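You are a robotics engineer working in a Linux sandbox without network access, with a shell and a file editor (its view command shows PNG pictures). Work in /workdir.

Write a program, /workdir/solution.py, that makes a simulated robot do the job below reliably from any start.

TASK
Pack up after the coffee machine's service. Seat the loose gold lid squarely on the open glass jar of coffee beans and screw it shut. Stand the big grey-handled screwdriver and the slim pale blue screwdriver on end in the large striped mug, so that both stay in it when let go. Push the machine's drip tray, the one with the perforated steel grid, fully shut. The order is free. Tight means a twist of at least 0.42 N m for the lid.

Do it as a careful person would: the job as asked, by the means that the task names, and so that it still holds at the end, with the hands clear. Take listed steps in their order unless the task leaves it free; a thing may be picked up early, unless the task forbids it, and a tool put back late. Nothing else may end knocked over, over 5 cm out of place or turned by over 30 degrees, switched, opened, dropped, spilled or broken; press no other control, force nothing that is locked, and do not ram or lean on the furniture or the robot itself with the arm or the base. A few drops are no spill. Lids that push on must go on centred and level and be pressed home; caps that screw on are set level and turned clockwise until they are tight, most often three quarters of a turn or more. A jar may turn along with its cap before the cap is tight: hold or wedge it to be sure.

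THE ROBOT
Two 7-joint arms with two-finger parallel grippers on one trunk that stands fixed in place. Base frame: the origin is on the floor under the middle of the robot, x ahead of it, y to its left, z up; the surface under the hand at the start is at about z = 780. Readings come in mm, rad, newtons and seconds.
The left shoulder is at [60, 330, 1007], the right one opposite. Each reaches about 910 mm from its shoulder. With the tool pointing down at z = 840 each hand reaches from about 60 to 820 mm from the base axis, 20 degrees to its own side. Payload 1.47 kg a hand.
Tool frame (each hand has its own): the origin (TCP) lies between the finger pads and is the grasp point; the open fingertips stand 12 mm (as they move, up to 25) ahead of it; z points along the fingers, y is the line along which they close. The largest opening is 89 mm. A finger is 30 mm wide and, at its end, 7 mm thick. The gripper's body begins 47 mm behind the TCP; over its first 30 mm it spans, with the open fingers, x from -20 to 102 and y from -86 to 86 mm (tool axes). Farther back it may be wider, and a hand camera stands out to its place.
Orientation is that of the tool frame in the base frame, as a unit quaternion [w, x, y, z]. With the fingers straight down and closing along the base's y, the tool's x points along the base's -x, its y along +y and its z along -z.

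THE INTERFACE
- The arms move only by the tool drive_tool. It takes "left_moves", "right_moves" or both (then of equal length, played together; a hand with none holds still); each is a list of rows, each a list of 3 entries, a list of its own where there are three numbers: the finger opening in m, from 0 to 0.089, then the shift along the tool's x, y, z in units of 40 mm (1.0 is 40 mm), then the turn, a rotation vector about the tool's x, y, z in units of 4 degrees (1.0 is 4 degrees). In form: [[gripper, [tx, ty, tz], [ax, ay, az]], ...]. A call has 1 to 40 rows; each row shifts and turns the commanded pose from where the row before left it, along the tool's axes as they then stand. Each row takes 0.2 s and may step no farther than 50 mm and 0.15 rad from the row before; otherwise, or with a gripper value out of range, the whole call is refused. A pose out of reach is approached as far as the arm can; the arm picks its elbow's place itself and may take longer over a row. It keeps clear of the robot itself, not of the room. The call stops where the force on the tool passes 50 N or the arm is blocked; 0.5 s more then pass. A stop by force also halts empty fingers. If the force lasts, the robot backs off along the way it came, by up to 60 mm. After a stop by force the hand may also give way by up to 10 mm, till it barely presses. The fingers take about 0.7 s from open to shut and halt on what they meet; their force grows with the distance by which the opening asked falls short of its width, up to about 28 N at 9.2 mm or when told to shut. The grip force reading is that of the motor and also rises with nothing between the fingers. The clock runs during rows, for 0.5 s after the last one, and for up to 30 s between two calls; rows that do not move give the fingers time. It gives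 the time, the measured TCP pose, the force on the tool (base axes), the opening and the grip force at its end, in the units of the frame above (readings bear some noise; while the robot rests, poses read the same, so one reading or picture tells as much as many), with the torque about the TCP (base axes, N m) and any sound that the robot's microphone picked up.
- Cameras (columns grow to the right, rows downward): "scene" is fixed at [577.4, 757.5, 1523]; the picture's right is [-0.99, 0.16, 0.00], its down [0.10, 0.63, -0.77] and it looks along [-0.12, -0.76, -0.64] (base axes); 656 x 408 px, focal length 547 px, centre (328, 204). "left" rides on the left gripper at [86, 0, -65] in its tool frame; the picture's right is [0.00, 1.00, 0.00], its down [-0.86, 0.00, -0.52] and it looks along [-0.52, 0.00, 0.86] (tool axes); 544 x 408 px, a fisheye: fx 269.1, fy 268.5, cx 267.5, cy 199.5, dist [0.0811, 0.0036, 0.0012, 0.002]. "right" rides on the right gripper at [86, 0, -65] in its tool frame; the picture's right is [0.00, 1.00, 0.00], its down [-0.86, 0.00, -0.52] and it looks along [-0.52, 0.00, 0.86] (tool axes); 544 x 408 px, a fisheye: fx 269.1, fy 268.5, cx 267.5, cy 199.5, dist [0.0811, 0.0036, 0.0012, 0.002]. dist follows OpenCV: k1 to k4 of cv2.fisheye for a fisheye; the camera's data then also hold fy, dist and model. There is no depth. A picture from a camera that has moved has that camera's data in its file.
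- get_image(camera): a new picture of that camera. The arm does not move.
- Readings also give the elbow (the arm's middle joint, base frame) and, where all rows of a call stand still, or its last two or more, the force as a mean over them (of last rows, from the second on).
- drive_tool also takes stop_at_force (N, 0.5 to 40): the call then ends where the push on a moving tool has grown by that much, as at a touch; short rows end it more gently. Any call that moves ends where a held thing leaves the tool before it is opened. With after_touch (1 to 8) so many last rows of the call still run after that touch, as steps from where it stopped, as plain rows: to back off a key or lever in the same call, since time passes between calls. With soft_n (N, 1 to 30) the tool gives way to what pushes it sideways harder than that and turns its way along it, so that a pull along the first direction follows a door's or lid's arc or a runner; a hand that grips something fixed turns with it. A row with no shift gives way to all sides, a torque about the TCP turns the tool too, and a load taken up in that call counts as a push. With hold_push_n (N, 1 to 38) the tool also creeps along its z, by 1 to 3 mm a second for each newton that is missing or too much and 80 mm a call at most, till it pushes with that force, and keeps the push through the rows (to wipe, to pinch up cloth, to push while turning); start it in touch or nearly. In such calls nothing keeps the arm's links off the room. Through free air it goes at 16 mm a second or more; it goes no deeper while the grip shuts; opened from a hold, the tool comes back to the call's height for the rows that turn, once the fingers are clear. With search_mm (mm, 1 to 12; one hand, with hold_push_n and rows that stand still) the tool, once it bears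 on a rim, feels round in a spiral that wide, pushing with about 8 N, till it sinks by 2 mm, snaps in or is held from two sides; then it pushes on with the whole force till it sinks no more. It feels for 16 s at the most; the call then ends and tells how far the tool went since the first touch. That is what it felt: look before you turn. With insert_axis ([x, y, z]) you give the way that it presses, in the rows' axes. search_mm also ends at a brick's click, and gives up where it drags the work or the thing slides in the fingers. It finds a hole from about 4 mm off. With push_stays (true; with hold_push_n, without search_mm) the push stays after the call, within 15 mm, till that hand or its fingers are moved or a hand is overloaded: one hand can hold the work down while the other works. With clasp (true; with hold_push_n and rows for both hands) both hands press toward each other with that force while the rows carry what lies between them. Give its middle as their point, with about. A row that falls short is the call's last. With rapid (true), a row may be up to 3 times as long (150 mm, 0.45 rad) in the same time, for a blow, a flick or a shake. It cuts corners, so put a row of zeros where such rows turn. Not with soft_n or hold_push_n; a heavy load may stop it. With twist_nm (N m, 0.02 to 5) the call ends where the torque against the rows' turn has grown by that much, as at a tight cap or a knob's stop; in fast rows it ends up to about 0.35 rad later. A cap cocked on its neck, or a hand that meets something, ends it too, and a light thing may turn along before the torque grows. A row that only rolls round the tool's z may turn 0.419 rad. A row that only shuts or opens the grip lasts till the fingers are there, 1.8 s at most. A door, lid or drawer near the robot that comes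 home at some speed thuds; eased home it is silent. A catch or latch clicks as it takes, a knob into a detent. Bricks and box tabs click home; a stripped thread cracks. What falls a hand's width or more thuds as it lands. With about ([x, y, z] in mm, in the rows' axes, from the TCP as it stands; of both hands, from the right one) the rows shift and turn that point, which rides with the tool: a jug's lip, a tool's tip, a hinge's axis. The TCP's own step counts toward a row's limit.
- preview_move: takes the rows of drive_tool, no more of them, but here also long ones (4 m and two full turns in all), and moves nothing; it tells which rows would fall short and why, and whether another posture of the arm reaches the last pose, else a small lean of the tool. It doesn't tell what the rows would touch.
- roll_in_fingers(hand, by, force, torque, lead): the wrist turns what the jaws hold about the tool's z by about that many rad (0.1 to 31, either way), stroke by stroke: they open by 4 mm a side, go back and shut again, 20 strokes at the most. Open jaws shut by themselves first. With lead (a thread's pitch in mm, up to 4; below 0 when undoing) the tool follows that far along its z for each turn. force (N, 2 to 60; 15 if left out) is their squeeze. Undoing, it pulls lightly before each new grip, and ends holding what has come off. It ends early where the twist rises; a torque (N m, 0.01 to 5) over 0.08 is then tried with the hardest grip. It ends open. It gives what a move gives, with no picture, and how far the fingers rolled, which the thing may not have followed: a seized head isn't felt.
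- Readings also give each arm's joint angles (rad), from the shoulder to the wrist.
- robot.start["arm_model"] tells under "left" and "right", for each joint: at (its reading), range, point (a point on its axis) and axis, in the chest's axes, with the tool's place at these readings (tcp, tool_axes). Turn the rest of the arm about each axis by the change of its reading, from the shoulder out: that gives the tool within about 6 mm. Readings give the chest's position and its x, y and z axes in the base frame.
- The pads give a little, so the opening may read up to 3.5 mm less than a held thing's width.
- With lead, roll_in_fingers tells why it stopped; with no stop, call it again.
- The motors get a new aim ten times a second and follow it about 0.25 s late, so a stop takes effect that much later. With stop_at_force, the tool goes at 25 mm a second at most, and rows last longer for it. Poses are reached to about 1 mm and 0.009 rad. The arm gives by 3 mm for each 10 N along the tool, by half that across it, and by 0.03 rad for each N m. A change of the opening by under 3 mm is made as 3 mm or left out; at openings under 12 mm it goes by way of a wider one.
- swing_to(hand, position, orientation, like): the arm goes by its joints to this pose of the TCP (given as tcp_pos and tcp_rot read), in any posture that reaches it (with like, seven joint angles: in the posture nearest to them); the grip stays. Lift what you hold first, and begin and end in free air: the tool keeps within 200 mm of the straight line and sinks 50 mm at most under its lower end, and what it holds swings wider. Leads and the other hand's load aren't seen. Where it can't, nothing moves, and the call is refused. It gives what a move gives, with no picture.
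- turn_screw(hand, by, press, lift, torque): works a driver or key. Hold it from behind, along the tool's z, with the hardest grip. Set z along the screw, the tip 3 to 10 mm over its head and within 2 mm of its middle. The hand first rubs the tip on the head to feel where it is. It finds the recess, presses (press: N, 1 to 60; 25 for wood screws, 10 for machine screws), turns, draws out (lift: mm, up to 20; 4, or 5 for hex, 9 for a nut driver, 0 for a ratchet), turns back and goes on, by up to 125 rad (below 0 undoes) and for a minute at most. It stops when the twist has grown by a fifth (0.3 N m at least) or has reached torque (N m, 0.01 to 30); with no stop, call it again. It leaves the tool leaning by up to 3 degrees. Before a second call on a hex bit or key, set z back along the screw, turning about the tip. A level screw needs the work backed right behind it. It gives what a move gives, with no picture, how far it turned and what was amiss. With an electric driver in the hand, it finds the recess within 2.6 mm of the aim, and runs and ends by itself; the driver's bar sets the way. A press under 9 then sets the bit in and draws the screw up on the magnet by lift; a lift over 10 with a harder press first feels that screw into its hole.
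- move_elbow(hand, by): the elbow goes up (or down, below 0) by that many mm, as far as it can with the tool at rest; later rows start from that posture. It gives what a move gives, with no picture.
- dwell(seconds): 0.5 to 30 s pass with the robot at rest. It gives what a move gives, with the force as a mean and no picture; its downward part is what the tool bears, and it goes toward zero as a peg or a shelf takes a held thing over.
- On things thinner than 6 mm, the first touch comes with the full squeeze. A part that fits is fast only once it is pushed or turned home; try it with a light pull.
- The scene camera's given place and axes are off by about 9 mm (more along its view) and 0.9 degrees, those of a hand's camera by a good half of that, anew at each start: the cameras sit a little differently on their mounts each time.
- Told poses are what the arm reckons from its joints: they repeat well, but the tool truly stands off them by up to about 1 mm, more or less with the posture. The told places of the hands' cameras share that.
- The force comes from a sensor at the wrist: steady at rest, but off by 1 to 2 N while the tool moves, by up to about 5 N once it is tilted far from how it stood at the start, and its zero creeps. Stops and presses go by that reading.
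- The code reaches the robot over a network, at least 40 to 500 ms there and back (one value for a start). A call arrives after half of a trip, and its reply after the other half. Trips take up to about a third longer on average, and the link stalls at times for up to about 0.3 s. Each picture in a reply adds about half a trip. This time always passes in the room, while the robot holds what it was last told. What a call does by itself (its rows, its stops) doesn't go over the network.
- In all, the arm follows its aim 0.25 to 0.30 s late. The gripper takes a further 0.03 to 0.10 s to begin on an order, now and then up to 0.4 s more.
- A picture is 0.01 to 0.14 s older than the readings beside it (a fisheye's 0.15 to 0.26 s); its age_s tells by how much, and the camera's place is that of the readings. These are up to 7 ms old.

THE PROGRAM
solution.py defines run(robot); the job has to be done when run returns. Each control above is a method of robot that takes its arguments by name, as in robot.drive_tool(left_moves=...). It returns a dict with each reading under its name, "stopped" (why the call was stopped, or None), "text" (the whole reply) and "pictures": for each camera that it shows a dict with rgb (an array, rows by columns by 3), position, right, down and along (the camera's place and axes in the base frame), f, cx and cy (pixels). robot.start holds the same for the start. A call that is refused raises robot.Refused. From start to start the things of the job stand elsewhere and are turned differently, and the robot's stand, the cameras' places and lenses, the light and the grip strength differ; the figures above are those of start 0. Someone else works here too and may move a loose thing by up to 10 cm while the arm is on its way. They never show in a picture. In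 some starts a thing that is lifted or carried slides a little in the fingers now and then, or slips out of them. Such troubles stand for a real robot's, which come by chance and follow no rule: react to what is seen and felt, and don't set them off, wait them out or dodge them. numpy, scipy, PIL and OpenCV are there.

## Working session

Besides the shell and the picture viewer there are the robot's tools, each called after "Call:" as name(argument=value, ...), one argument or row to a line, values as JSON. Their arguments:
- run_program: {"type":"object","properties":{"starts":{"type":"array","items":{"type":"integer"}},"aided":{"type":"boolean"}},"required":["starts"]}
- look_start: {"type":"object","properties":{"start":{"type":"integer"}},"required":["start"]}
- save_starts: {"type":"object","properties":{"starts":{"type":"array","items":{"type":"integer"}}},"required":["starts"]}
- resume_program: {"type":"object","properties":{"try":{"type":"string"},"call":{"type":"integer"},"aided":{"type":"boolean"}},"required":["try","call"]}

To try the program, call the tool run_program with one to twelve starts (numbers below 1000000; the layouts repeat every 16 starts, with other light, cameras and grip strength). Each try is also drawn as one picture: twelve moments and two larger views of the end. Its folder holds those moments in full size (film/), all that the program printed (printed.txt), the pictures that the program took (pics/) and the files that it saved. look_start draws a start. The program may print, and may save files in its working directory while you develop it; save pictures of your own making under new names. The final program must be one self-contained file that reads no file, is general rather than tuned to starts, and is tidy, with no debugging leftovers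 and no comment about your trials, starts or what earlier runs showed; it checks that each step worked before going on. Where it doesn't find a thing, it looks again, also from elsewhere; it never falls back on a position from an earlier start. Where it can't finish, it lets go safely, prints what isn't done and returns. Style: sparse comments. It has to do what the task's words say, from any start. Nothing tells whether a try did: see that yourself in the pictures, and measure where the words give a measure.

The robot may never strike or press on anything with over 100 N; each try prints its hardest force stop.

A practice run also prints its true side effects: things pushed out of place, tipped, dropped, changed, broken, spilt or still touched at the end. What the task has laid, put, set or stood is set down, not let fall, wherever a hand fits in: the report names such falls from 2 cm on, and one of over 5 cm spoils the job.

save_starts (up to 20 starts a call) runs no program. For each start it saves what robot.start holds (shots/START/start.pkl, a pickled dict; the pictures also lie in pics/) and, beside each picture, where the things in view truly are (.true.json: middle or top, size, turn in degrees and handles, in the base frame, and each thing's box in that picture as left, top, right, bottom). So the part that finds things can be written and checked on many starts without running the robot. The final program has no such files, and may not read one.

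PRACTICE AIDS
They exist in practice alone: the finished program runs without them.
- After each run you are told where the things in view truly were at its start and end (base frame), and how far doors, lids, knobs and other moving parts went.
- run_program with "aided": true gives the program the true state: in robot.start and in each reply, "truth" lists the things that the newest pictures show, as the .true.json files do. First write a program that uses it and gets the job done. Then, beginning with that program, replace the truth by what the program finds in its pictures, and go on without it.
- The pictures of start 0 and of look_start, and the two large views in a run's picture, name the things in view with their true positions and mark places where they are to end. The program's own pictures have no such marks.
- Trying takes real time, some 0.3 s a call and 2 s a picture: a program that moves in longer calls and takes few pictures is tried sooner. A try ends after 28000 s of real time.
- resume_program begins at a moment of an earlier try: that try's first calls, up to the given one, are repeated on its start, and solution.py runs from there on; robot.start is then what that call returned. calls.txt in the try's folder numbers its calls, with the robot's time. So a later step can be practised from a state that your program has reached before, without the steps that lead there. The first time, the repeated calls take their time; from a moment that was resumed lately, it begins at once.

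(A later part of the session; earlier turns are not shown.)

View /workdir/dev/m_scene0.png

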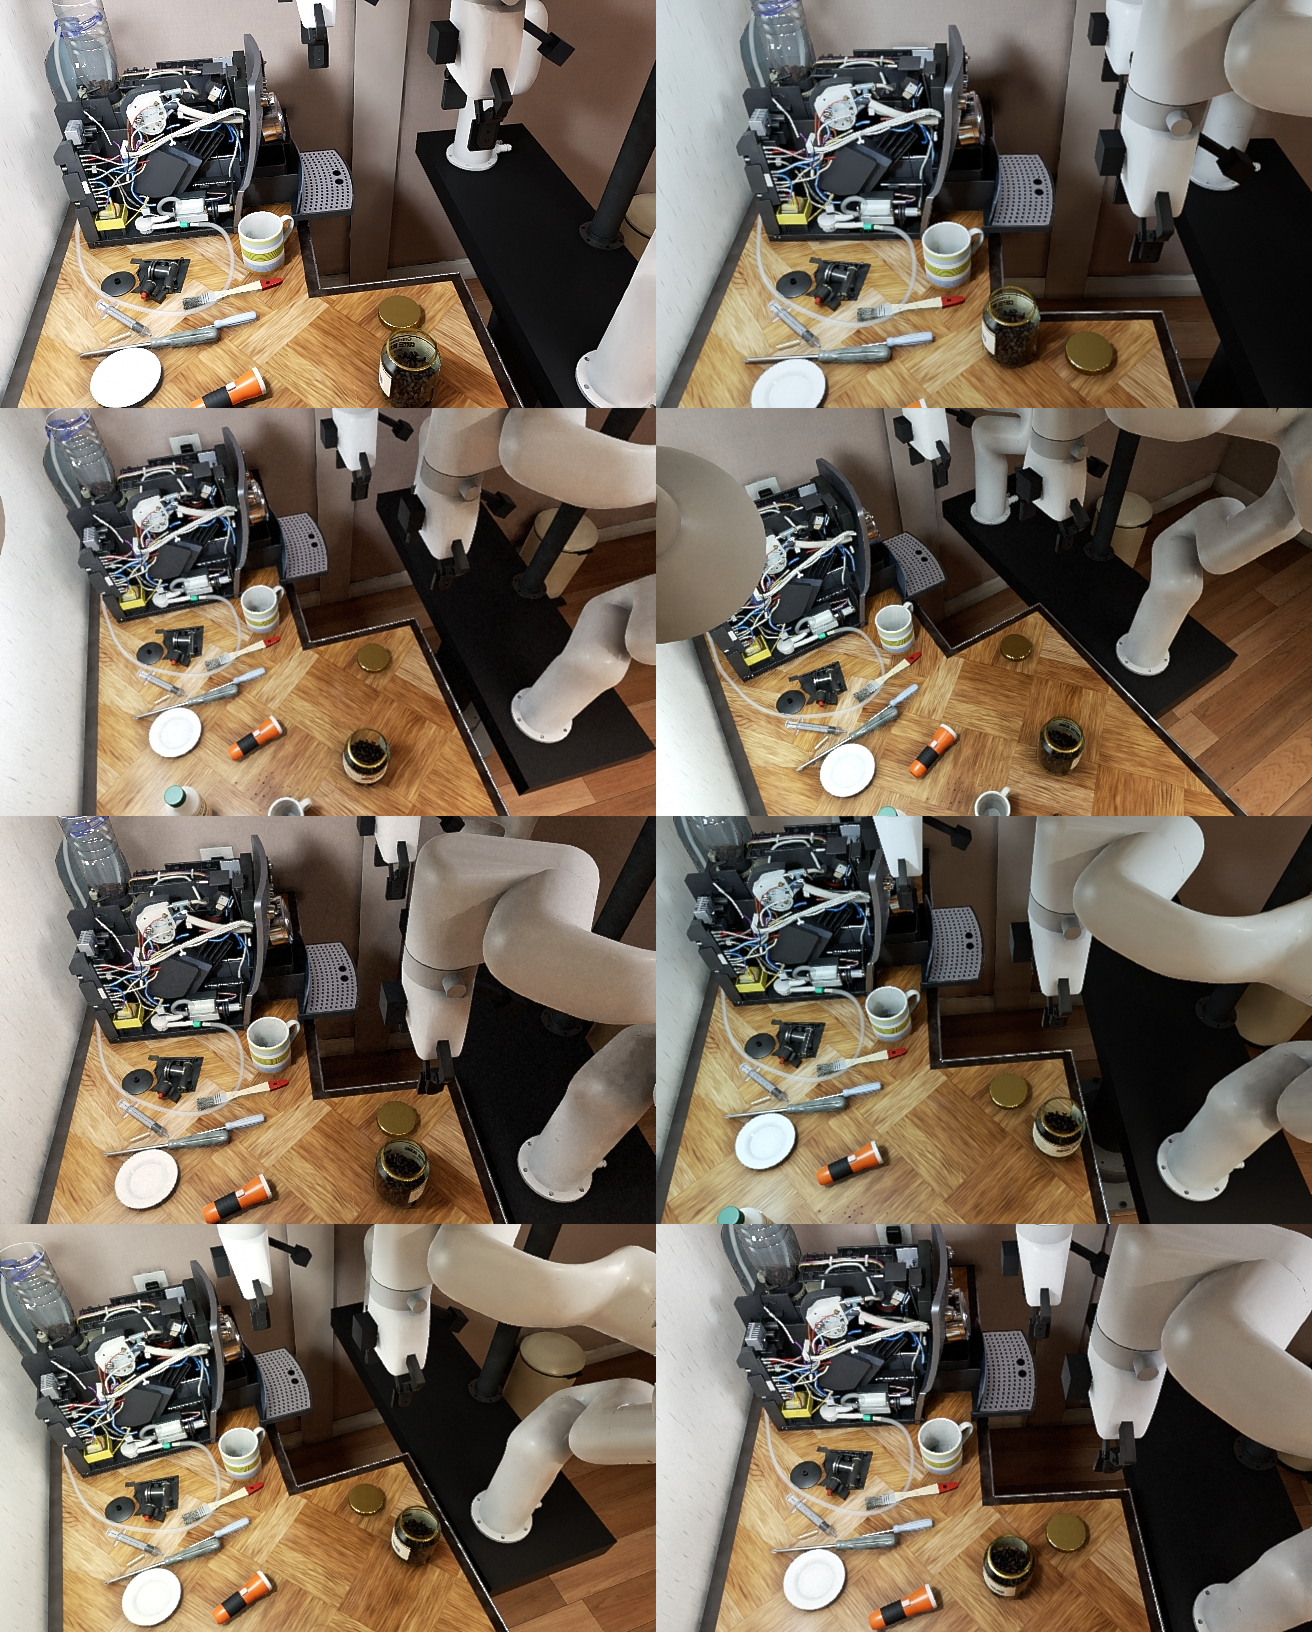

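View /workdir/dev/m_left0.png

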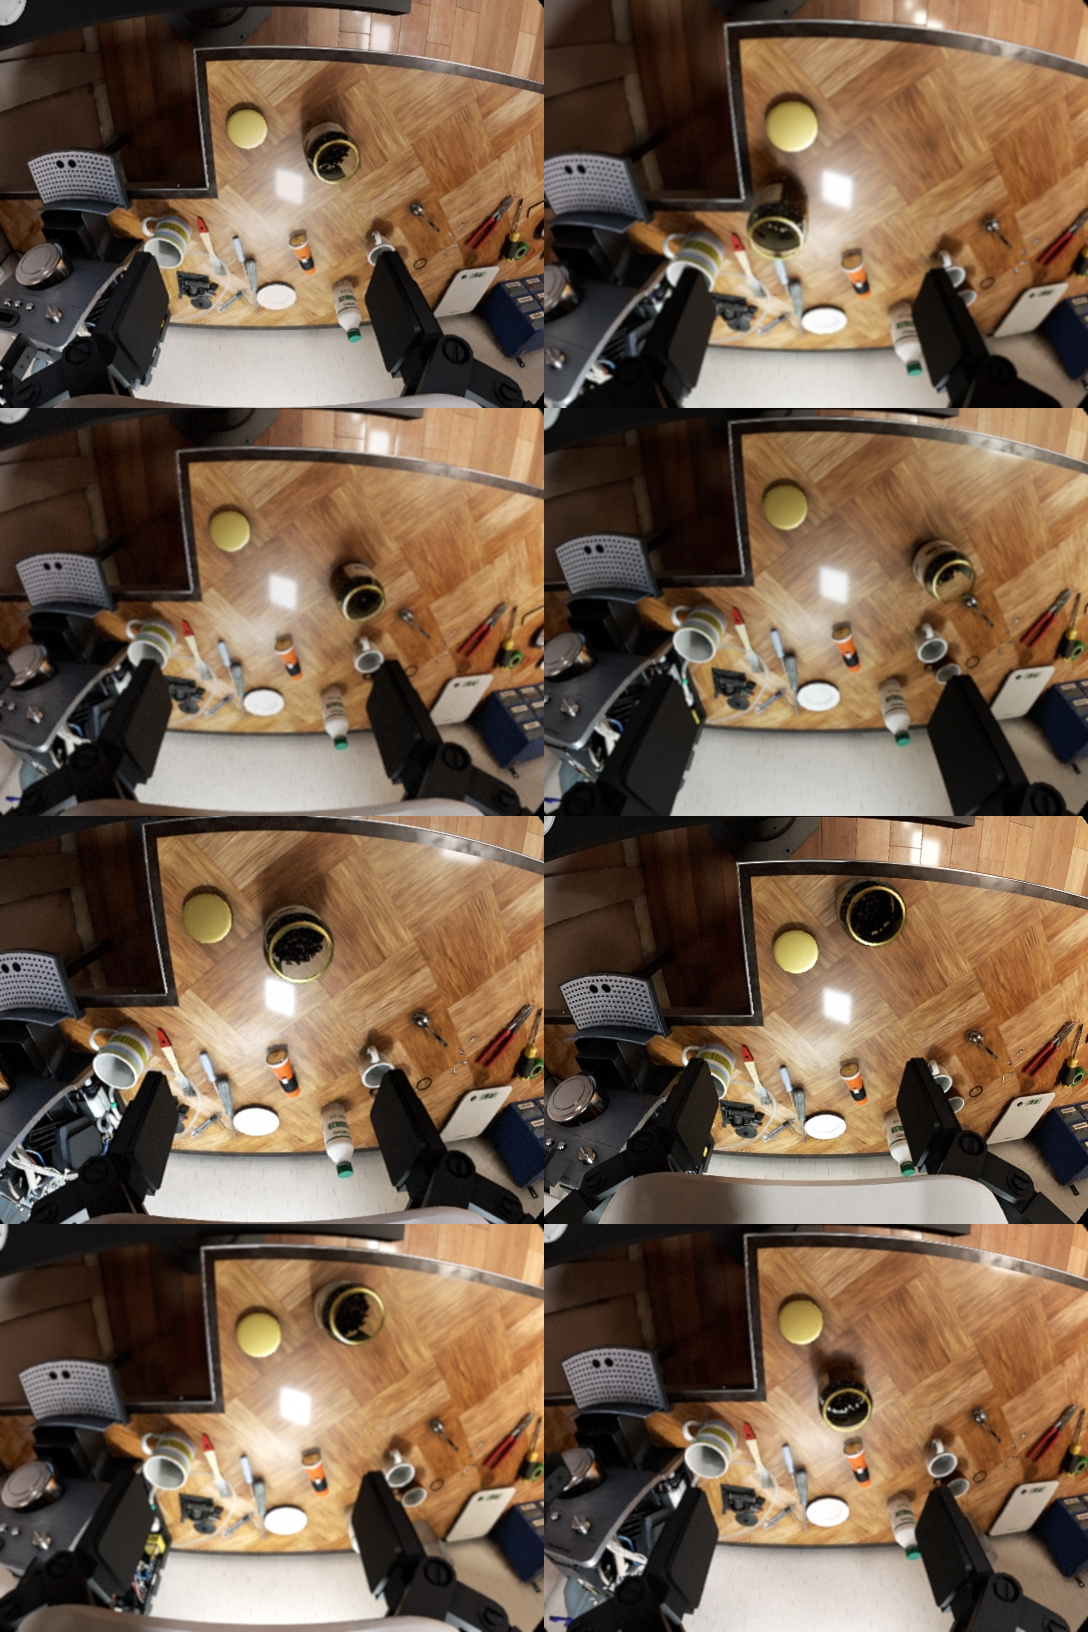

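View /workdir/dev/m_scene1.png

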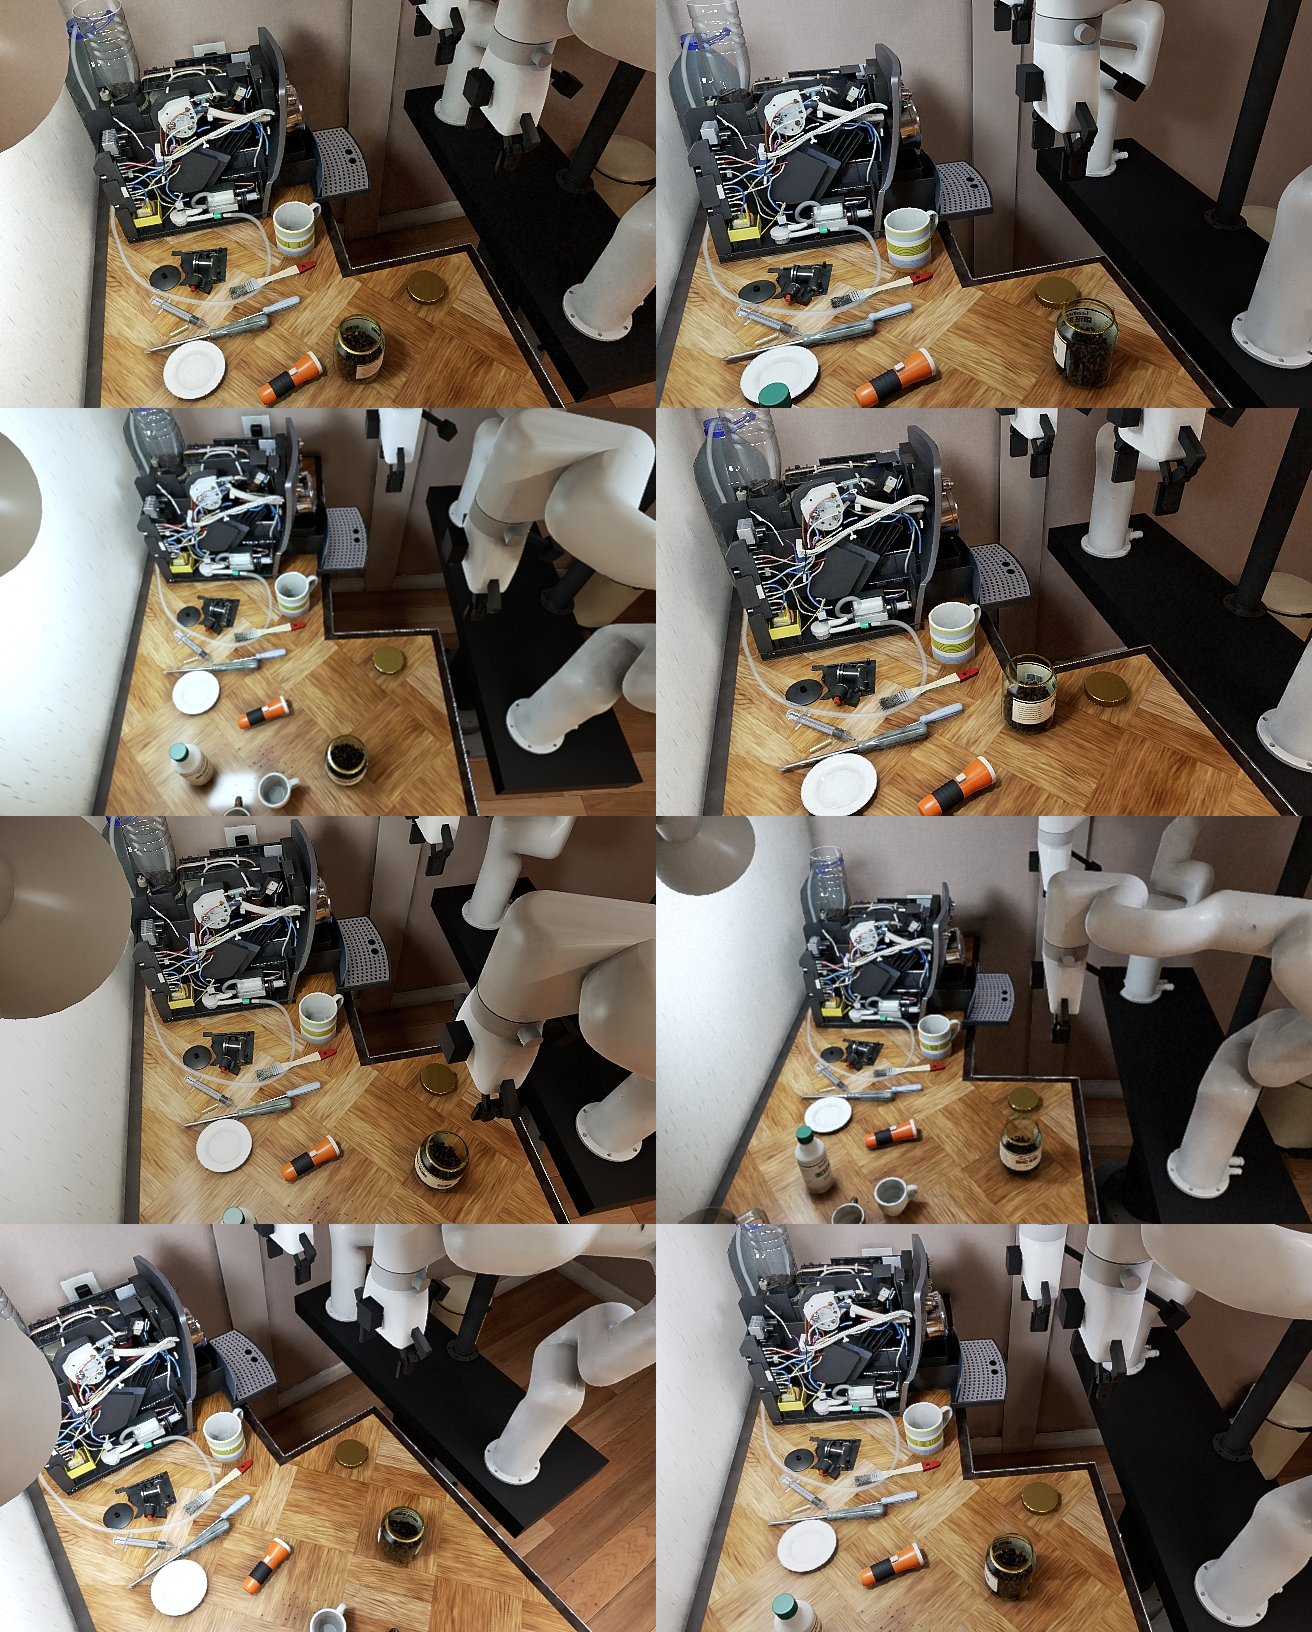

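```bash
cd /workdir && python3 - <<'E'
import cv2,numpy as np
a=cv2.imread('shots/0/pics/000_scene.png')
cv2.imwrite('dev/z.png',cv2.resize(a[120:408,40:480],None,fx=3,fy=3,interpolation=cv2.INTER_CUBIC))
a=cv2.imread('shots/0/pics/000_right.png')
cv2.imwrite('dev/z2.png',cv2.resize(a,None,fx=2.3,fy=2.3,interpolation=cv2.INTER_CUBIC))
E
```

```text
(no output)
```

View /workdir/dev/z.png

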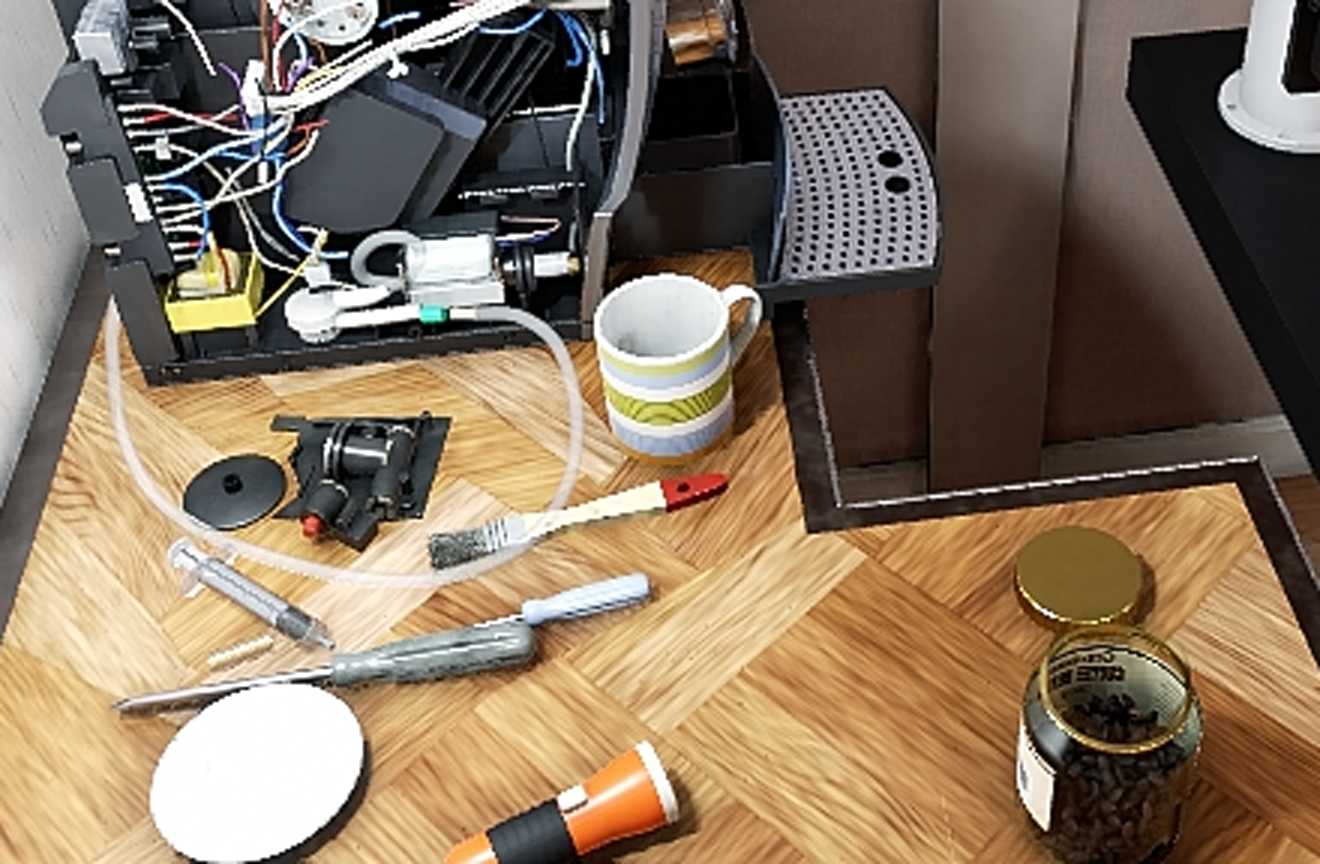

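View /workdir/dev/z2.png

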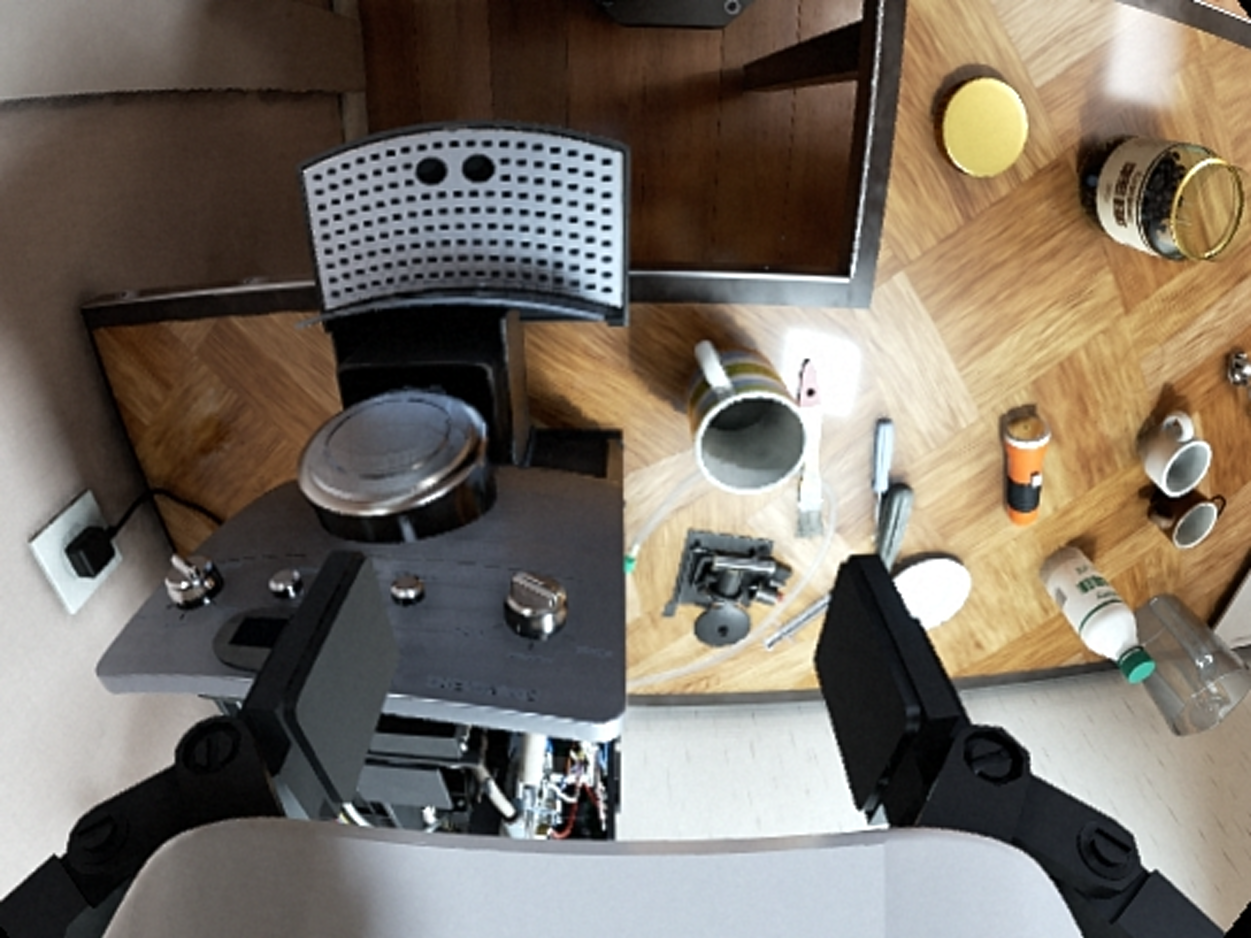

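```bash
cd /workdir && cat > dev/base.py <<'E'
import pickle, time
import numpy as np, cv2
from scipy.spatial.transform import Rotation as Rot

def unit(v):
    v=np.asarray(v,float); return v/np.linalg.norm(v)
def quat_to_R(q): return Rot.from_quat([q[1],q[2],q[3],q[0]]).as_matrix()
def R_to_quat(R):
    x,y,z,w=Rot.from_matrix(R).as_quat(); return [float(w),float(x),float(y),float(z)]
def tool(az,tilt=0.0):
    """tool x toward azimuth az (deg), fingers leaning toward az by tilt (deg)"""
    a,t=np.radians([az,tilt]); h=np.array([np.cos(a),np.sin(a),0]); u=np.array([0,0,1.])
    z=h*np.sin(t)-u*np.cos(t); x=h*np.cos(t)+u*np.sin(t)
    return np.column_stack([x,np.cross(z,x),z])
class Dev:
    def __init__(s,robot):
        s.r=robot; s.last=robot.start; s.gap={'left':0.089,'right':0.089}; s.shots=[]; s.n=0
    def pose(s,h): return np.array(s.last[h+'_tcp_pos'],float), quat_to_R(s.last[h+'_tcp_rot'])
    def rows(s,h,p,R,gap,step=40,ang=0.12,start=None):
        p0,R0=start or s.pose(h)
        rv=Rot.from_matrix(R0.T@R).as_rotvec(); d=np.asarray(p,float)-p0
        n=int(max(1,np.ceil(np.linalg.norm(d)/step),np.ceil(np.linalg.norm(rv)/ang)))
        out=[]
        for i in range(n):
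            Ri=R0@Rot.from_rotvec(rv*i/n).as_matrix()
            out.append([gap,list(map(float,Ri.T@d/n/40)),list(map(float,np.degrees(rv/n)/4))])
        return out
    def show(s,h,tag=''):
        r=s.last
        print(tag,'t',r['time_s'],h,r[h+'_tcp_pos'],r[h+'_tcp_rot'],'F',r[h+'_ft_force'],'T',r[h+'_ft_torque'],'gap',r[h+'_finger_gap'],r[h+'_grip_force'],'q',r[h+'_joint angles'],'stop',r['stopped'],list(r.get('pictures',{})))
    def move(s,h,p,R=None,gap=None,step=40,ang=0.12,tag='',**kw):
        if R is None: R=s.pose(h)[1]
        if gap is not None: s.gap[h]=gap/1000
        rows=s.rows(h,p,R,s.gap[h],step,ang)
        for i in range(0,len(rows),40):
            s.last=s.r.drive_tool(**{h+'_moves':rows[i:i+40]},**kw)
            if s.last['stopped']: break
        s.show(h,tag+' ->'+str(np.round(p,1)))
        return s.last
    def grip(s,h,gap):
        s.gap[h]=gap/1000
        s.last=s.r.drive_tool(**{h+'_moves':[[s.gap[h],[0,0,0],[0,0,0]]]*2}); s.show(h,'grip')
    def snap(s,cam,tag=''):
        r=s.r.get_image(camera=cam)
        s.shots.append(dict(tag=tag,cam=cam,reply=r)); return r
    def save(s): pickle.dump(dict(start=s.r.start,shots=s.shots),open('shots.pkl','wb'))
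E
cat > dev/exp1.py <<'E'
def run(robot):
    d=Dev(robot)
    print(robot.start.keys()); print(robot.start.get('truth'))
    t=time.time()
    r=d.move('left',[400,250,1100]); print(r['text']); print(r.keys(), time.time()-t)
    t=time.time()
    r=d.snap('left'); print(r['text']); print(r.keys(),time.time()-t)
    d.move('right',[380,-200,1050]); d.snap('right')
    d.move('left',[450,250,1050],tool(135)); d.snap('left')
    d.move('left',[450,250,1050],tool(90)); d.snap('left')
    d.move('left',[450,250,1050],tool(0,10)); d.snap('left')
    r=robot.preview_move(left_moves=d.rows('left',[850,170,800],tool(0,0),0.089)); print(r)
    d.move('left',[600,170,950],tool(0,40)); d.snap('left')
    d.move('left',[700,170,880],tool(0,40)); d.snap('left')
    d.snap('scene')
    d.save()
E
cat dev/base.py dev/exp1.py > solution.py
python3 - <<'E'
import pickle,numpy as np
for s in range(16):
    d=pickle.load(open(f'/workdir/shots/{s}/start.pkl','rb'))
    from scipy.spatial.transform import Rotation as Rot
    for h in ['left']:
        p=d['pictures'][h]; q=d[h+'_tcp_rot']; R=Rot.from_quat([*q[1:],q[0]]).as_matrix()
        print(s,h,np.round(R.T@(p['position']-d[h+'_tcp_pos']),1),np.round(R.T@p['along'],3),np.round(R.T@p['right'],3),p['f'],p['cx'],p['cy'],p['dist'],p['rgb'].shape,d[h+'_joint angles'])
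E
```

```text
0 left [ 85.7   0.1 -64.8] [-0.519  0.     0.855] [ 0.  1. -0.] 269.1 267.5 199.5 [0.0811 0.0036 0.0012 0.002 ] (408, 544, 3) [0.812, -0.531, -0.237, 1.887, -0.122, 1.772, -2.56]
1 left [ 86.5   0.8 -65.3] [-0.517 -0.001  0.856] [-0.002  1.     0.   ] 269.1 267.5 199.5 [0.0811 0.0036 0.0012 0.002 ] (408, 544, 3) [0.698, -0.34, -0.283, 2.023, -0.094, 1.449, -2.7]
2 left [ 87.5  -0.5 -65.1] [-0.518  0.     0.855] [0.001 1.    0.   ] 269.1 267.5 199.5 [0.0811 0.0036 0.0012 0.002 ] (408, 544, 3) [0.857, -0.48, -0.257, 1.862, -0.119, 1.744, -2.532]
3 left [ 87.   -0.1 -65. ] [-0.518  0.     0.855] [ 0.  1. -0.] 269.1 267.5 199.5 [0.0811 0.0036 0.0012 0.002 ] (408, 544, 3) [0.819, -0.567, -0.248, 1.92, -0.134, 1.773, -2.56]
4 left [ 87.    0.9 -65. ] [-0.517  0.001  0.856] [ 0.     1.    -0.001] 269.1 267.5 199.5 [0.0811 0.0036 0.0012 0.002 ] (408, 544, 3) [1.002, -0.812, -0.548, 2.185, -0.391, 1.681, -2.581]
5 left [ 86.5  -0.6 -64.3] [-0.516  0.     0.857] [0.002 1.    0.001] 269.1 267.5 199.5 [0.0811 0.0036 0.0012 0.002 ] (408, 544, 3) [1.112, -0.616, -0.433, 2.082, -0.243, 1.628, -2.405]
6 left [ 85.6   0.5 -65.1] [-0.517 -0.001  0.856] [-0.     1.     0.001] 269.1 267.5 199.5 [0.0811 0.0036 0.0012 0.002 ] (408, 544, 3) [1.164, -0.726, -0.442, 2.04, -0.291, 1.77, -2.377]
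7 left [ 86.9   0.  -64.9] [-0.517 -0.002  0.856] [-0.001  1.     0.002] 269.1 267.5 199.5 [0.0811 0.0036 0.0012 0.002 ] (408, 544, 3) [1.201, -0.576, -0.466, 1.913, -0.251, 1.747, -2.386]
8 left [ 86.5  -1.1 -65.2] [-0.516 -0.     0.856] [-0.001  1.    -0.   ] 269.1 267.5 199.5 [0.0811 0.0036 0.0012 0.002 ] (408, 544, 3) [1.161, -0.693, -0.45, 2.063, -0.284, 1.716, -2.379]
9 left [ 85.8  -0.8 -65. ] [-0.519  0.001  0.855] [-0.001  1.    -0.001] 269.1 267.5 199.5 [0.0811 0.0036 0.0012 0.002 ] (408, 544, 3) [1.115, -0.452, -0.679, 2.028, -0.278, 1.477, -2.63]
10 left [ 86.7   0.5 -65.3] [-0.516  0.003  0.856] [ 0.001  1.    -0.002] 269.1 267.5 199.5 [0.0811 0.0036 0.0012 0.002 ] (408, 544, 3) [0.885, -0.67, -0.297, 1.967, -0.183, 1.817, -2.529]
11 left [ 86.9   0.2 -64.8] [-0.518  0.     0.856] [-0.  1. -0.] 269.1 267.5 199.5 [0.0811 0.0036 0.0012 0.002 ] (408, 544, 3) [0.707, -0.503, -0.164, 1.951, -0.079, 1.686, -2.588]
12 left [ 86.7   0.8 -64.9] [-0.515  0.001  0.857] [ 0.001  1.    -0.   ] 269.1 267.5 199.5 [0.0811 0.0036 0.0012 0.002 ] (408, 544, 3) [1.559, -0.768, -0.995, 1.805, -0.637, 1.775, -2.569]
13 left [ 85.5   0.1 -64.9] [-0.516 -0.002  0.857] [-0.002  1.     0.001] 269.1 267.5 199.5 [0.0811 0.0036 0.0012 0.002 ] (408, 544, 3) [0.569, -0.527, -0.262, 2.112, -0.131, 1.543, -2.8]
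14 left [ 84.4   0.5 -60.7] [-0.517 -0.     0.856] [-0.  1.  0.] 269.1 267.5 199.5 [0.0811 0.0036 0.0012 0.002 ] (408, 544, 3) [0.941, -0.452, -0.304, 1.969, -0.131, 1.607, -2.48]
15 left [ 87.2   0.  -65.1] [-0.517 -0.     0.856] [0.    1.    0.001] 269.1 267.5 199.5 [0.0811 0.0036 0.0012 0.002 ] (408, 544, 3) [1.318, -0.508, -0.541, 1.855, -0.255, 1.726, -2.346]
```

Call:
run_program(
  starts=[0],
  aided=true,
)

```text
start 0: the program ran to its end; ended at 16 s after 16 calls; force stops 0; side effects: none; picture: runs/002_start0/film.png
truly, at the start (base frame, mm): bean jar middle [405.0, 309.0, 839.0], turned 6.0 degrees; grey screwdriver middle [799.0, 170.0, 791.0], turned -178.0 degrees; striped mug middle [586.0, -9.0, 825.0], turned -149.0 degrees; blue screwdriver middle [688.0, 144.0, 787.0], turned -172.0 degrees; drip tray middle [553.0, -213.0, 805.0], slid to 115.0 (shut 0.0, open 230.0); cup size dial middle [568.0, -125.0, 1056.0], turned to 0.0 degrees (shut 0.0, open 120.0); power key middle [566.0, -178.0, 1053.0], slid to -0.0 (shut 0.0, open 2.0); coffee key middle [565.0, -206.0, 1053.0], slid to -0.0 (shut 0.0, open 2.0); rinse key middle [566.0, -234.0, 1053.0], slid to -0.0 (shut 0.0, open 2.0); aroma dial middle [568.0, -285.0, 1053.0], turned to 0.0 degrees (shut 0.0, open 120.0); rail bracket middle [641.0, -268.0, 1057.0], slid to 0.0 (shut 0.0, open 8.0); coffee spout middle [542.0, -206.0, 927.0], slid to 0.0 (shut 0.0, open 12.0); brew unit middle [702.0, -252.0, 945.0], turned 180.0 degrees; service door middle [697.0, -301.0, 957.0], turned to 0.0 degrees (shut 0.0, open 100.0); drip grid middle [460.0, -199.0, 813.0], turned 180.0 degrees; coffee machine middle [744.0, -199.0, 942.0], turned 180.0 degrees
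truly, at the end (base frame, mm): bean jar middle [405.0, 309.0, 839.0], turned 6.0 degrees; grey screwdriver middle [799.0, 170.0, 791.0], turned -178.0 degrees; striped mug middle [586.0, -9.0, 825.0], turned -149.0 degrees; blue screwdriver middle [688.0, 144.0, 787.0], turned -172.0 degrees; drip tray middle [553.0, -213.0, 805.0], slid to 115.0 (shut 0.0, open 230.0); cup size dial middle [568.0, -125.0, 1056.0], turned to 0.0 degrees (shut 0.0, open 120.0); coffee spout middle [542.0, -206.0, 927.0], slid to 0.0 (shut 0.0, open 12.0); drip grid middle [460.0, -199.0, 813.0], turned 180.0 degrees; rail bracket middle [641.0, -268.0, 1057.0], slid to 0.0 (shut 0.0, open 8.0); lid middle [380.0, 170.0, 787.0], turned 180.0 degrees; grounds box middle [590.0, -224.0, 833.0], turned 180.0 degrees; torch switch middle [663.0, 285.0, 816.0], slid to -0.0 (shut 0.0, open 6.0); pocket torch middle [672.0, 289.0, 797.0], turned 20.0 degrees; service door middle [697.0, -301.0, 957.0], turned to 0.0 degrees (shut 0.0, open 100.0); coffee puck middle [616.0, -197.0, 796.0], turned 180.0 degrees; brew unit middle [702.0, -252.0, 945.0], turned 180.0 degrees
truly, parts that move: drip tray slides from 0 (shut) to 230 (open) mm: 115 at the start, 115 to 115 on the way, 115 at the end; cup size dial turns from 0 (shut) to 120 (open) degrees: 0 at the start, 0 to 0 on the way, 0 at the end; power key slides from 0 (shut) to 2 (open) mm: -0 at the start, -0 to -0 on the way, -0 at the end; coffee key slides from 0 (shut) to 2 (open) mm: -0 at the start, -0 to -0 on the way, -0 at the end; rinse key slides from 0 (shut) to 2 (open) mm: -0 at the start, -0 to -0 on the way, -0 at the end; aroma dial turns from 0 (shut) to 120 (open) degrees: 0 at the start, 0 to 0 on the way, 0 at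 the end; rail bracket slides from 0 (shut) to 8 (open) mm: 0 at the start, 0 to 0 on the way, 0 at the end; coffee spout slides from 0 (shut) to 12 (open) mm: 0 at the start, 0 to 0 on the way, 0 at the end
entre': [688.0, 144.0, 787.0], 'size': [130.0, 16.0, 14.0], 'yaw': -172.0, 'tilt': 0, 'foot_top_z': [780.0, 794.0]}, {'name': 'drip tray', 'centre': [553.0, -213.0, 805.0], 'handles': [[395.0, -200.0, 807.0]], 'moves': 'slides', 'axis': [-1.0, 0.0, 0.0], 'now': 115.0, 'shut_open': [0.0, 230.0]}, {'name': 'cup size dial', 'centre': [568.0, -125.0, 1056.0], 'handles': [[562.0, -124.0, 1056.0]], 'moves': 'turns', 'axis': [1.0, -0.08, 0.0], 'pivot': [576.0, -125.0, 1056.0], 'now': 0.0, 'shut_open': [0.0, 120.0]}, {'name': 'coffee spout', 'centre': [542.0, -206.0, 927.0], 'handles': [[540.0, -206.0, 923.0]], 'moves': 'slides', 'axis': [0.0, 0.0, -1.0], 'now': 0.0, 'shut_open': [0.0, 12.0]}, {'name': 'drip grid', 'centre': [460.0, -199.0, 813.0], 'size': [123.0, 217.0, 2.0], 'yaw': 180.0, 'tilt': 0, 'foot_top_z': [812.0, 814.0]}, {'name': 'rail bracket', 'centre': [641.0, -268.0, 1057.0], 'handles': [[641.0, -275.0, 1068.0]], 'moves': 'slides', 'axis': [0.0, -1.0, 0.0], 'now': 0.0, 'shut_open': [0.0, 8.0]}, {'name': 'lid', 'centre': [380.0, 170.0, 787.0], 'size': [72.0, 71.0, 15.0], 'yaw': 180.0, 'tilt': 0, 'foot_top_z': [780.0, 795.0]}, {'name': 'grounds box', 'centre': [590.0, -224.0, 833.0], 'size': [108.0, 106.0, 94.0], 'yaw': 180.0, 'tilt': 0, 'foot_top_z': [786.0, 880.0]}, {'name': 'torch switch', 'centre': [663.0, 285.0, 816.0], 'moves': 'slides', 'axis': [-0.94, -0.34, 0.04], 'now': -0.0, 'shut_open': [0.0, 6.0]}, {'name': 'pocket torch', 'centre': [672.0, 289.0, 797.0], 'size': [110.0, 40.0, 40.0], 'yaw': 20.0, 'tilt': 3, 'foot_top_z': [775.0, 820.0]}, {'name': 'service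 door', 'centre': [697.0, -301.0, 957.0], 'handles': [[643.0, -314.0, 958.0]], 'moves': 'turns', 'axis': [0.0, 0.0, 1.0], 'pivot': [770.0, -304.0, 960.0], 'now': 0.0, 'shut_open': [0.0, 100.0]}, {'name': 'coffee puck', 'centre': [616.0, -197.0, 796.0], 'size': [38.0, 38.0, 11.0], 'yaw': 180.0, 'tilt': 0, 'foot_top_z': [790.0, 801.0]}, {'name': 'brew unit', 'centre': [702.0, -252.0, 945.0], 'size': [105.0, 70.0, 107.0], 'yaw': 180.0, 'tilt': 0, 'foot_top_z': [892.0, 999.0]}], 'pictures': {}}
 ->[600 170 950] t 13.2 left [450.3, 250.3, 1050.0] [0.0, 0.602, 0.798, 0.002] F [-0.1, 0.0, -0.1] T [0.0, -0.01, -0.01] gap 88.9 0.1 q [2.679, -1.817, -0.445, 1.909, -1.433, 2.709, -3.058] stop None []
 ->[700 170 880] t 14.9 left [450.4, 250.3, 1050.0] [0.0, 0.602, 0.798, 0.002] F [-0.3, -0.1, 0.0] T [0.02, -0.04, 0.0] gap 88.9 0.1 q [2.679, -1.817, -0.445, 1.909, -1.433, 2.709, -3.058] stop None []
```

```bash
cd /workdir && ls -R runs/002_start0 | head -60; cut -c1-420 runs/002_start0/printed.txt; cut -c1-200 runs/002_start0/calls.txt
```

```text
runs/002_start0:
calls.txt
film
film.png
pics
printed.txt
shots.pkl
solution.py

runs/002_start0/film:
00_0s.png
01_0s.png
02_7s.png
03_7s.png
04_7s.png
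05_12s.png
06_12s.png
07_16s.png
08_16s.png
09_16s.png
10_16s.png
11_16s.png

runs/002_start0/pics:
000_left.json
000_left.png
000_right.json
000_right.png
000_scene.json
000_scene.png
002_left.json
002_left.png
004_right.json
004_right.png
007_left.json
007_left.png
009_left.json
009_left.png
011_left.json
011_left.png
015_left.json
015_left.png
017_left.json
017_left.png
018_scene.json
018_scene.png
dict_keys(['stopped', 'text', 'time_s', 'left_tcp_pos', 'left_tcp_rot', 'left_ft_force', 'left_ft_torque', 'left_finger_gap', 'left_grip_force', 'left_joint angles', 'left_elbow', 'right_tcp_pos', 'right_tcp_rot', 'right_ft_force', 'right_ft_torque', 'right_finger_gap', 'right_grip_force', 'right_joint angles', 'right_elbow', 'chest position', 'chest axes', 'truth', 'pictures', 'arm_model'])
[{'name': 'bean jar', 'centre': [405.0, 309.0, 839.0], 'size': [84.0, 84.0, 118.0], 'yaw': 6.0, 'tilt': 0, 'foot_top_z': [780.0, 898.0]}, {'name': 'grey screwdriver', 'centre': [799.0, 170.0, 791.0], 'size': [219.0, 24.0, 21.0], 'yaw': -178.0, 'tilt': 0, 'foot_top_z': [780.0, 801.0]}, {'name': 'striped mug', 'centre': [586.0, -9.0, 825.0], 'size': [113.0, 80.0, 91.0], 'yaw': -149.0, 'tilt': 0, 'foot_top_z': [780.0, 8
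 ->[ 400  250 1100] t 1.4 left [399.8, 250.4, 1099.7] [-0.002, 0.001, 1.0, 0.0] F [-0.3, -0.4, 0.3] T [0.05, -0.04, 0.01] gap 88.9 0.2 q [0.775, -0.476, -0.408, 2.07, -0.182, 1.518, -2.726] stop None []
time_s: 1.4
left_tcp_pos: [399.8, 250.4, 1099.7]
left_tcp_rot: [-0.002, 0.001, 1.0, 0.0]
left_ft_force: [-0.3, -0.4, 0.3]
left_ft_torque: [0.05, -0.04, 0.01]
left_finger_gap: 88.9
left_grip_force: 0.2
left_joint angles: [0.775, -0.476, -0.408, 2.07, -0.182, 1.518, -2.726]
left_elbow: [9.0, 409.1, 1289.0]
right_tcp_pos: [482.6, -94.4, 1158.5]
right_tcp_rot: [0.001, 0.001, 1.0, 0.001]
right_ft_force: [0.1, -0.1, 0.0]
right_ft_torque: [0.01, 0.01, 0.0]
right_finger_gap: 88.9
right_grip_force: 0.0
right_joint angles: [0.298, 0.075, 0.223, 1.401, -0.017, 1.665, -2.618]
right_elbow: [126.0, -297.1, 1294.9]
left joints allow a turn about the tool's z of: [1.396, -6.283]
chest position: [-0.0, -0.1, 1007.0]
chest axes: [[1.0, 0.0, 0.0], [0.0, 1.0, 0.0], [0.0, 0.0, 1.0]]
dict_keys(['stopped', 'text', 'time_s', 'left_tcp_pos', 'left_tcp_rot', 'left_ft_force', 'left_ft_torque', 'left_finger_gap', 'left_grip_force', 'left_joint angles', 'left_elbow', 'right_tcp_pos', 'right_tcp_rot', 'right_ft_force', 'right_ft_torque', 'right_finger_gap', 'right_grip_force', 'right_joint angles', 'right_elbow', "left joints allow a turn about the tool's z of", 'chest position', 'chest axes', 'truth', '
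taken
dict_keys(['stopped', 'text', 'taken', 'truth', 'pictures']) 0.7452981472015381
 ->[ 380 -200 1050] t 3.9 right [380.1, -200.3, 1050.3] [0.002, 0.001, 1.0, 0.002] F [-0.2, 0.2, 0.3] T [-0.03, -0.03, 0.0] gap 88.9 0.0 q [0.248, -0.461, 0.108, 2.241, 0.051, 1.358, -2.805] stop None []
 ->[ 450  250 1050] t 6.8 left [450.6, 249.4, 1050.2] [0.0, 0.381, 0.925, -0.003] F [-0.3, 0.0, 0.2] T [0.01, -0.03, -0.01] gap 88.9 0.0 q [1.756, -0.897, -1.038, 2.021, -0.737, 1.655, -3.06] stop None []
 ->[ 450  250 1050] t 9.5 left [450.4, 250.3, 1050.0] [0.0, 0.602, 0.798, 0.002] F [-0.2, 0.0, 0.1] T [-0.01, -0.03, 0.0] gap 88.9 0.1 q [2.679, -1.817, -0.443, 1.909, -1.433, 2.709, -3.058] stop None []
 ->[ 450  250 1050] t 11.2 left [450.3, 250.3, 1050.0] [0.0, 0.602, 0.798, 0.002] F [-0.2, 0.0, 0.0] T [0.0, -0.02, 0.0] gap 88.9 0.0 q [2.679, -1.817, -0.445, 1.909, -1.433, 2.709, -3.058] stop None []
{'stopped': None, 'text': 'left hand would fall short: row 1, 2, 3, 4, 5, 6, 7, 8, 9, 10, 11, 12, 13, 14, 15, 16 (row 1: joint 7 at its end (1 is at the shoulder); short by 30.0 mm and 0.122 rad; no clear posture reaches the last pose from here)', 'left hand would fall short': 'row 1, 2, 3, 4, 5, 6, 7, 8, 9, 10, 11, 12, 13, 14, 15, 16 (row 1: joint 7 at its end (1 is at the shoulder); short by 30.0 mm and 0.122 rad; 
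 ->[600 170 950] t 13.2 left [450.3, 250.3, 1050.0] [0.0, 0.602, 0.798, 0.002] F [-0.1, 0.0, -0.1] T [0.0, -0.01, -0.01] gap 88.9 0.1 q [2.679, -1.817, -0.445, 1.909, -1.433, 2.709, -3.058] stop None []
 ->[700 170 880] t 14.9 left [450.4, 250.3, 1050.0] [0.0, 0.602, 0.798, 0.002] F [-0.3, -0.1, 0.0] T [0.02, -0.04, 0.0] gap 88.9 0.1 q [2.679, -1.817, -0.445, 1.909, -1.433, 2.709, -3.058] stop None []
1 1.4 s drive_tool
2 1.8 s get_image
3 3.9 s drive_tool
4 4.2 s get_image
5 6.8 s drive_tool
6 7.2 s get_image
7 9.5 s drive_tool
8 9.8 s get_image
9 11.2 s drive_tool
10 11.5 s get_image
11 12.1 s preview_move
12 13.2 s drive_tool
13 13.6 s get_image
14 14.9 s drive_tool
15 15.3 s get_image
16 15.8 s get_image
```

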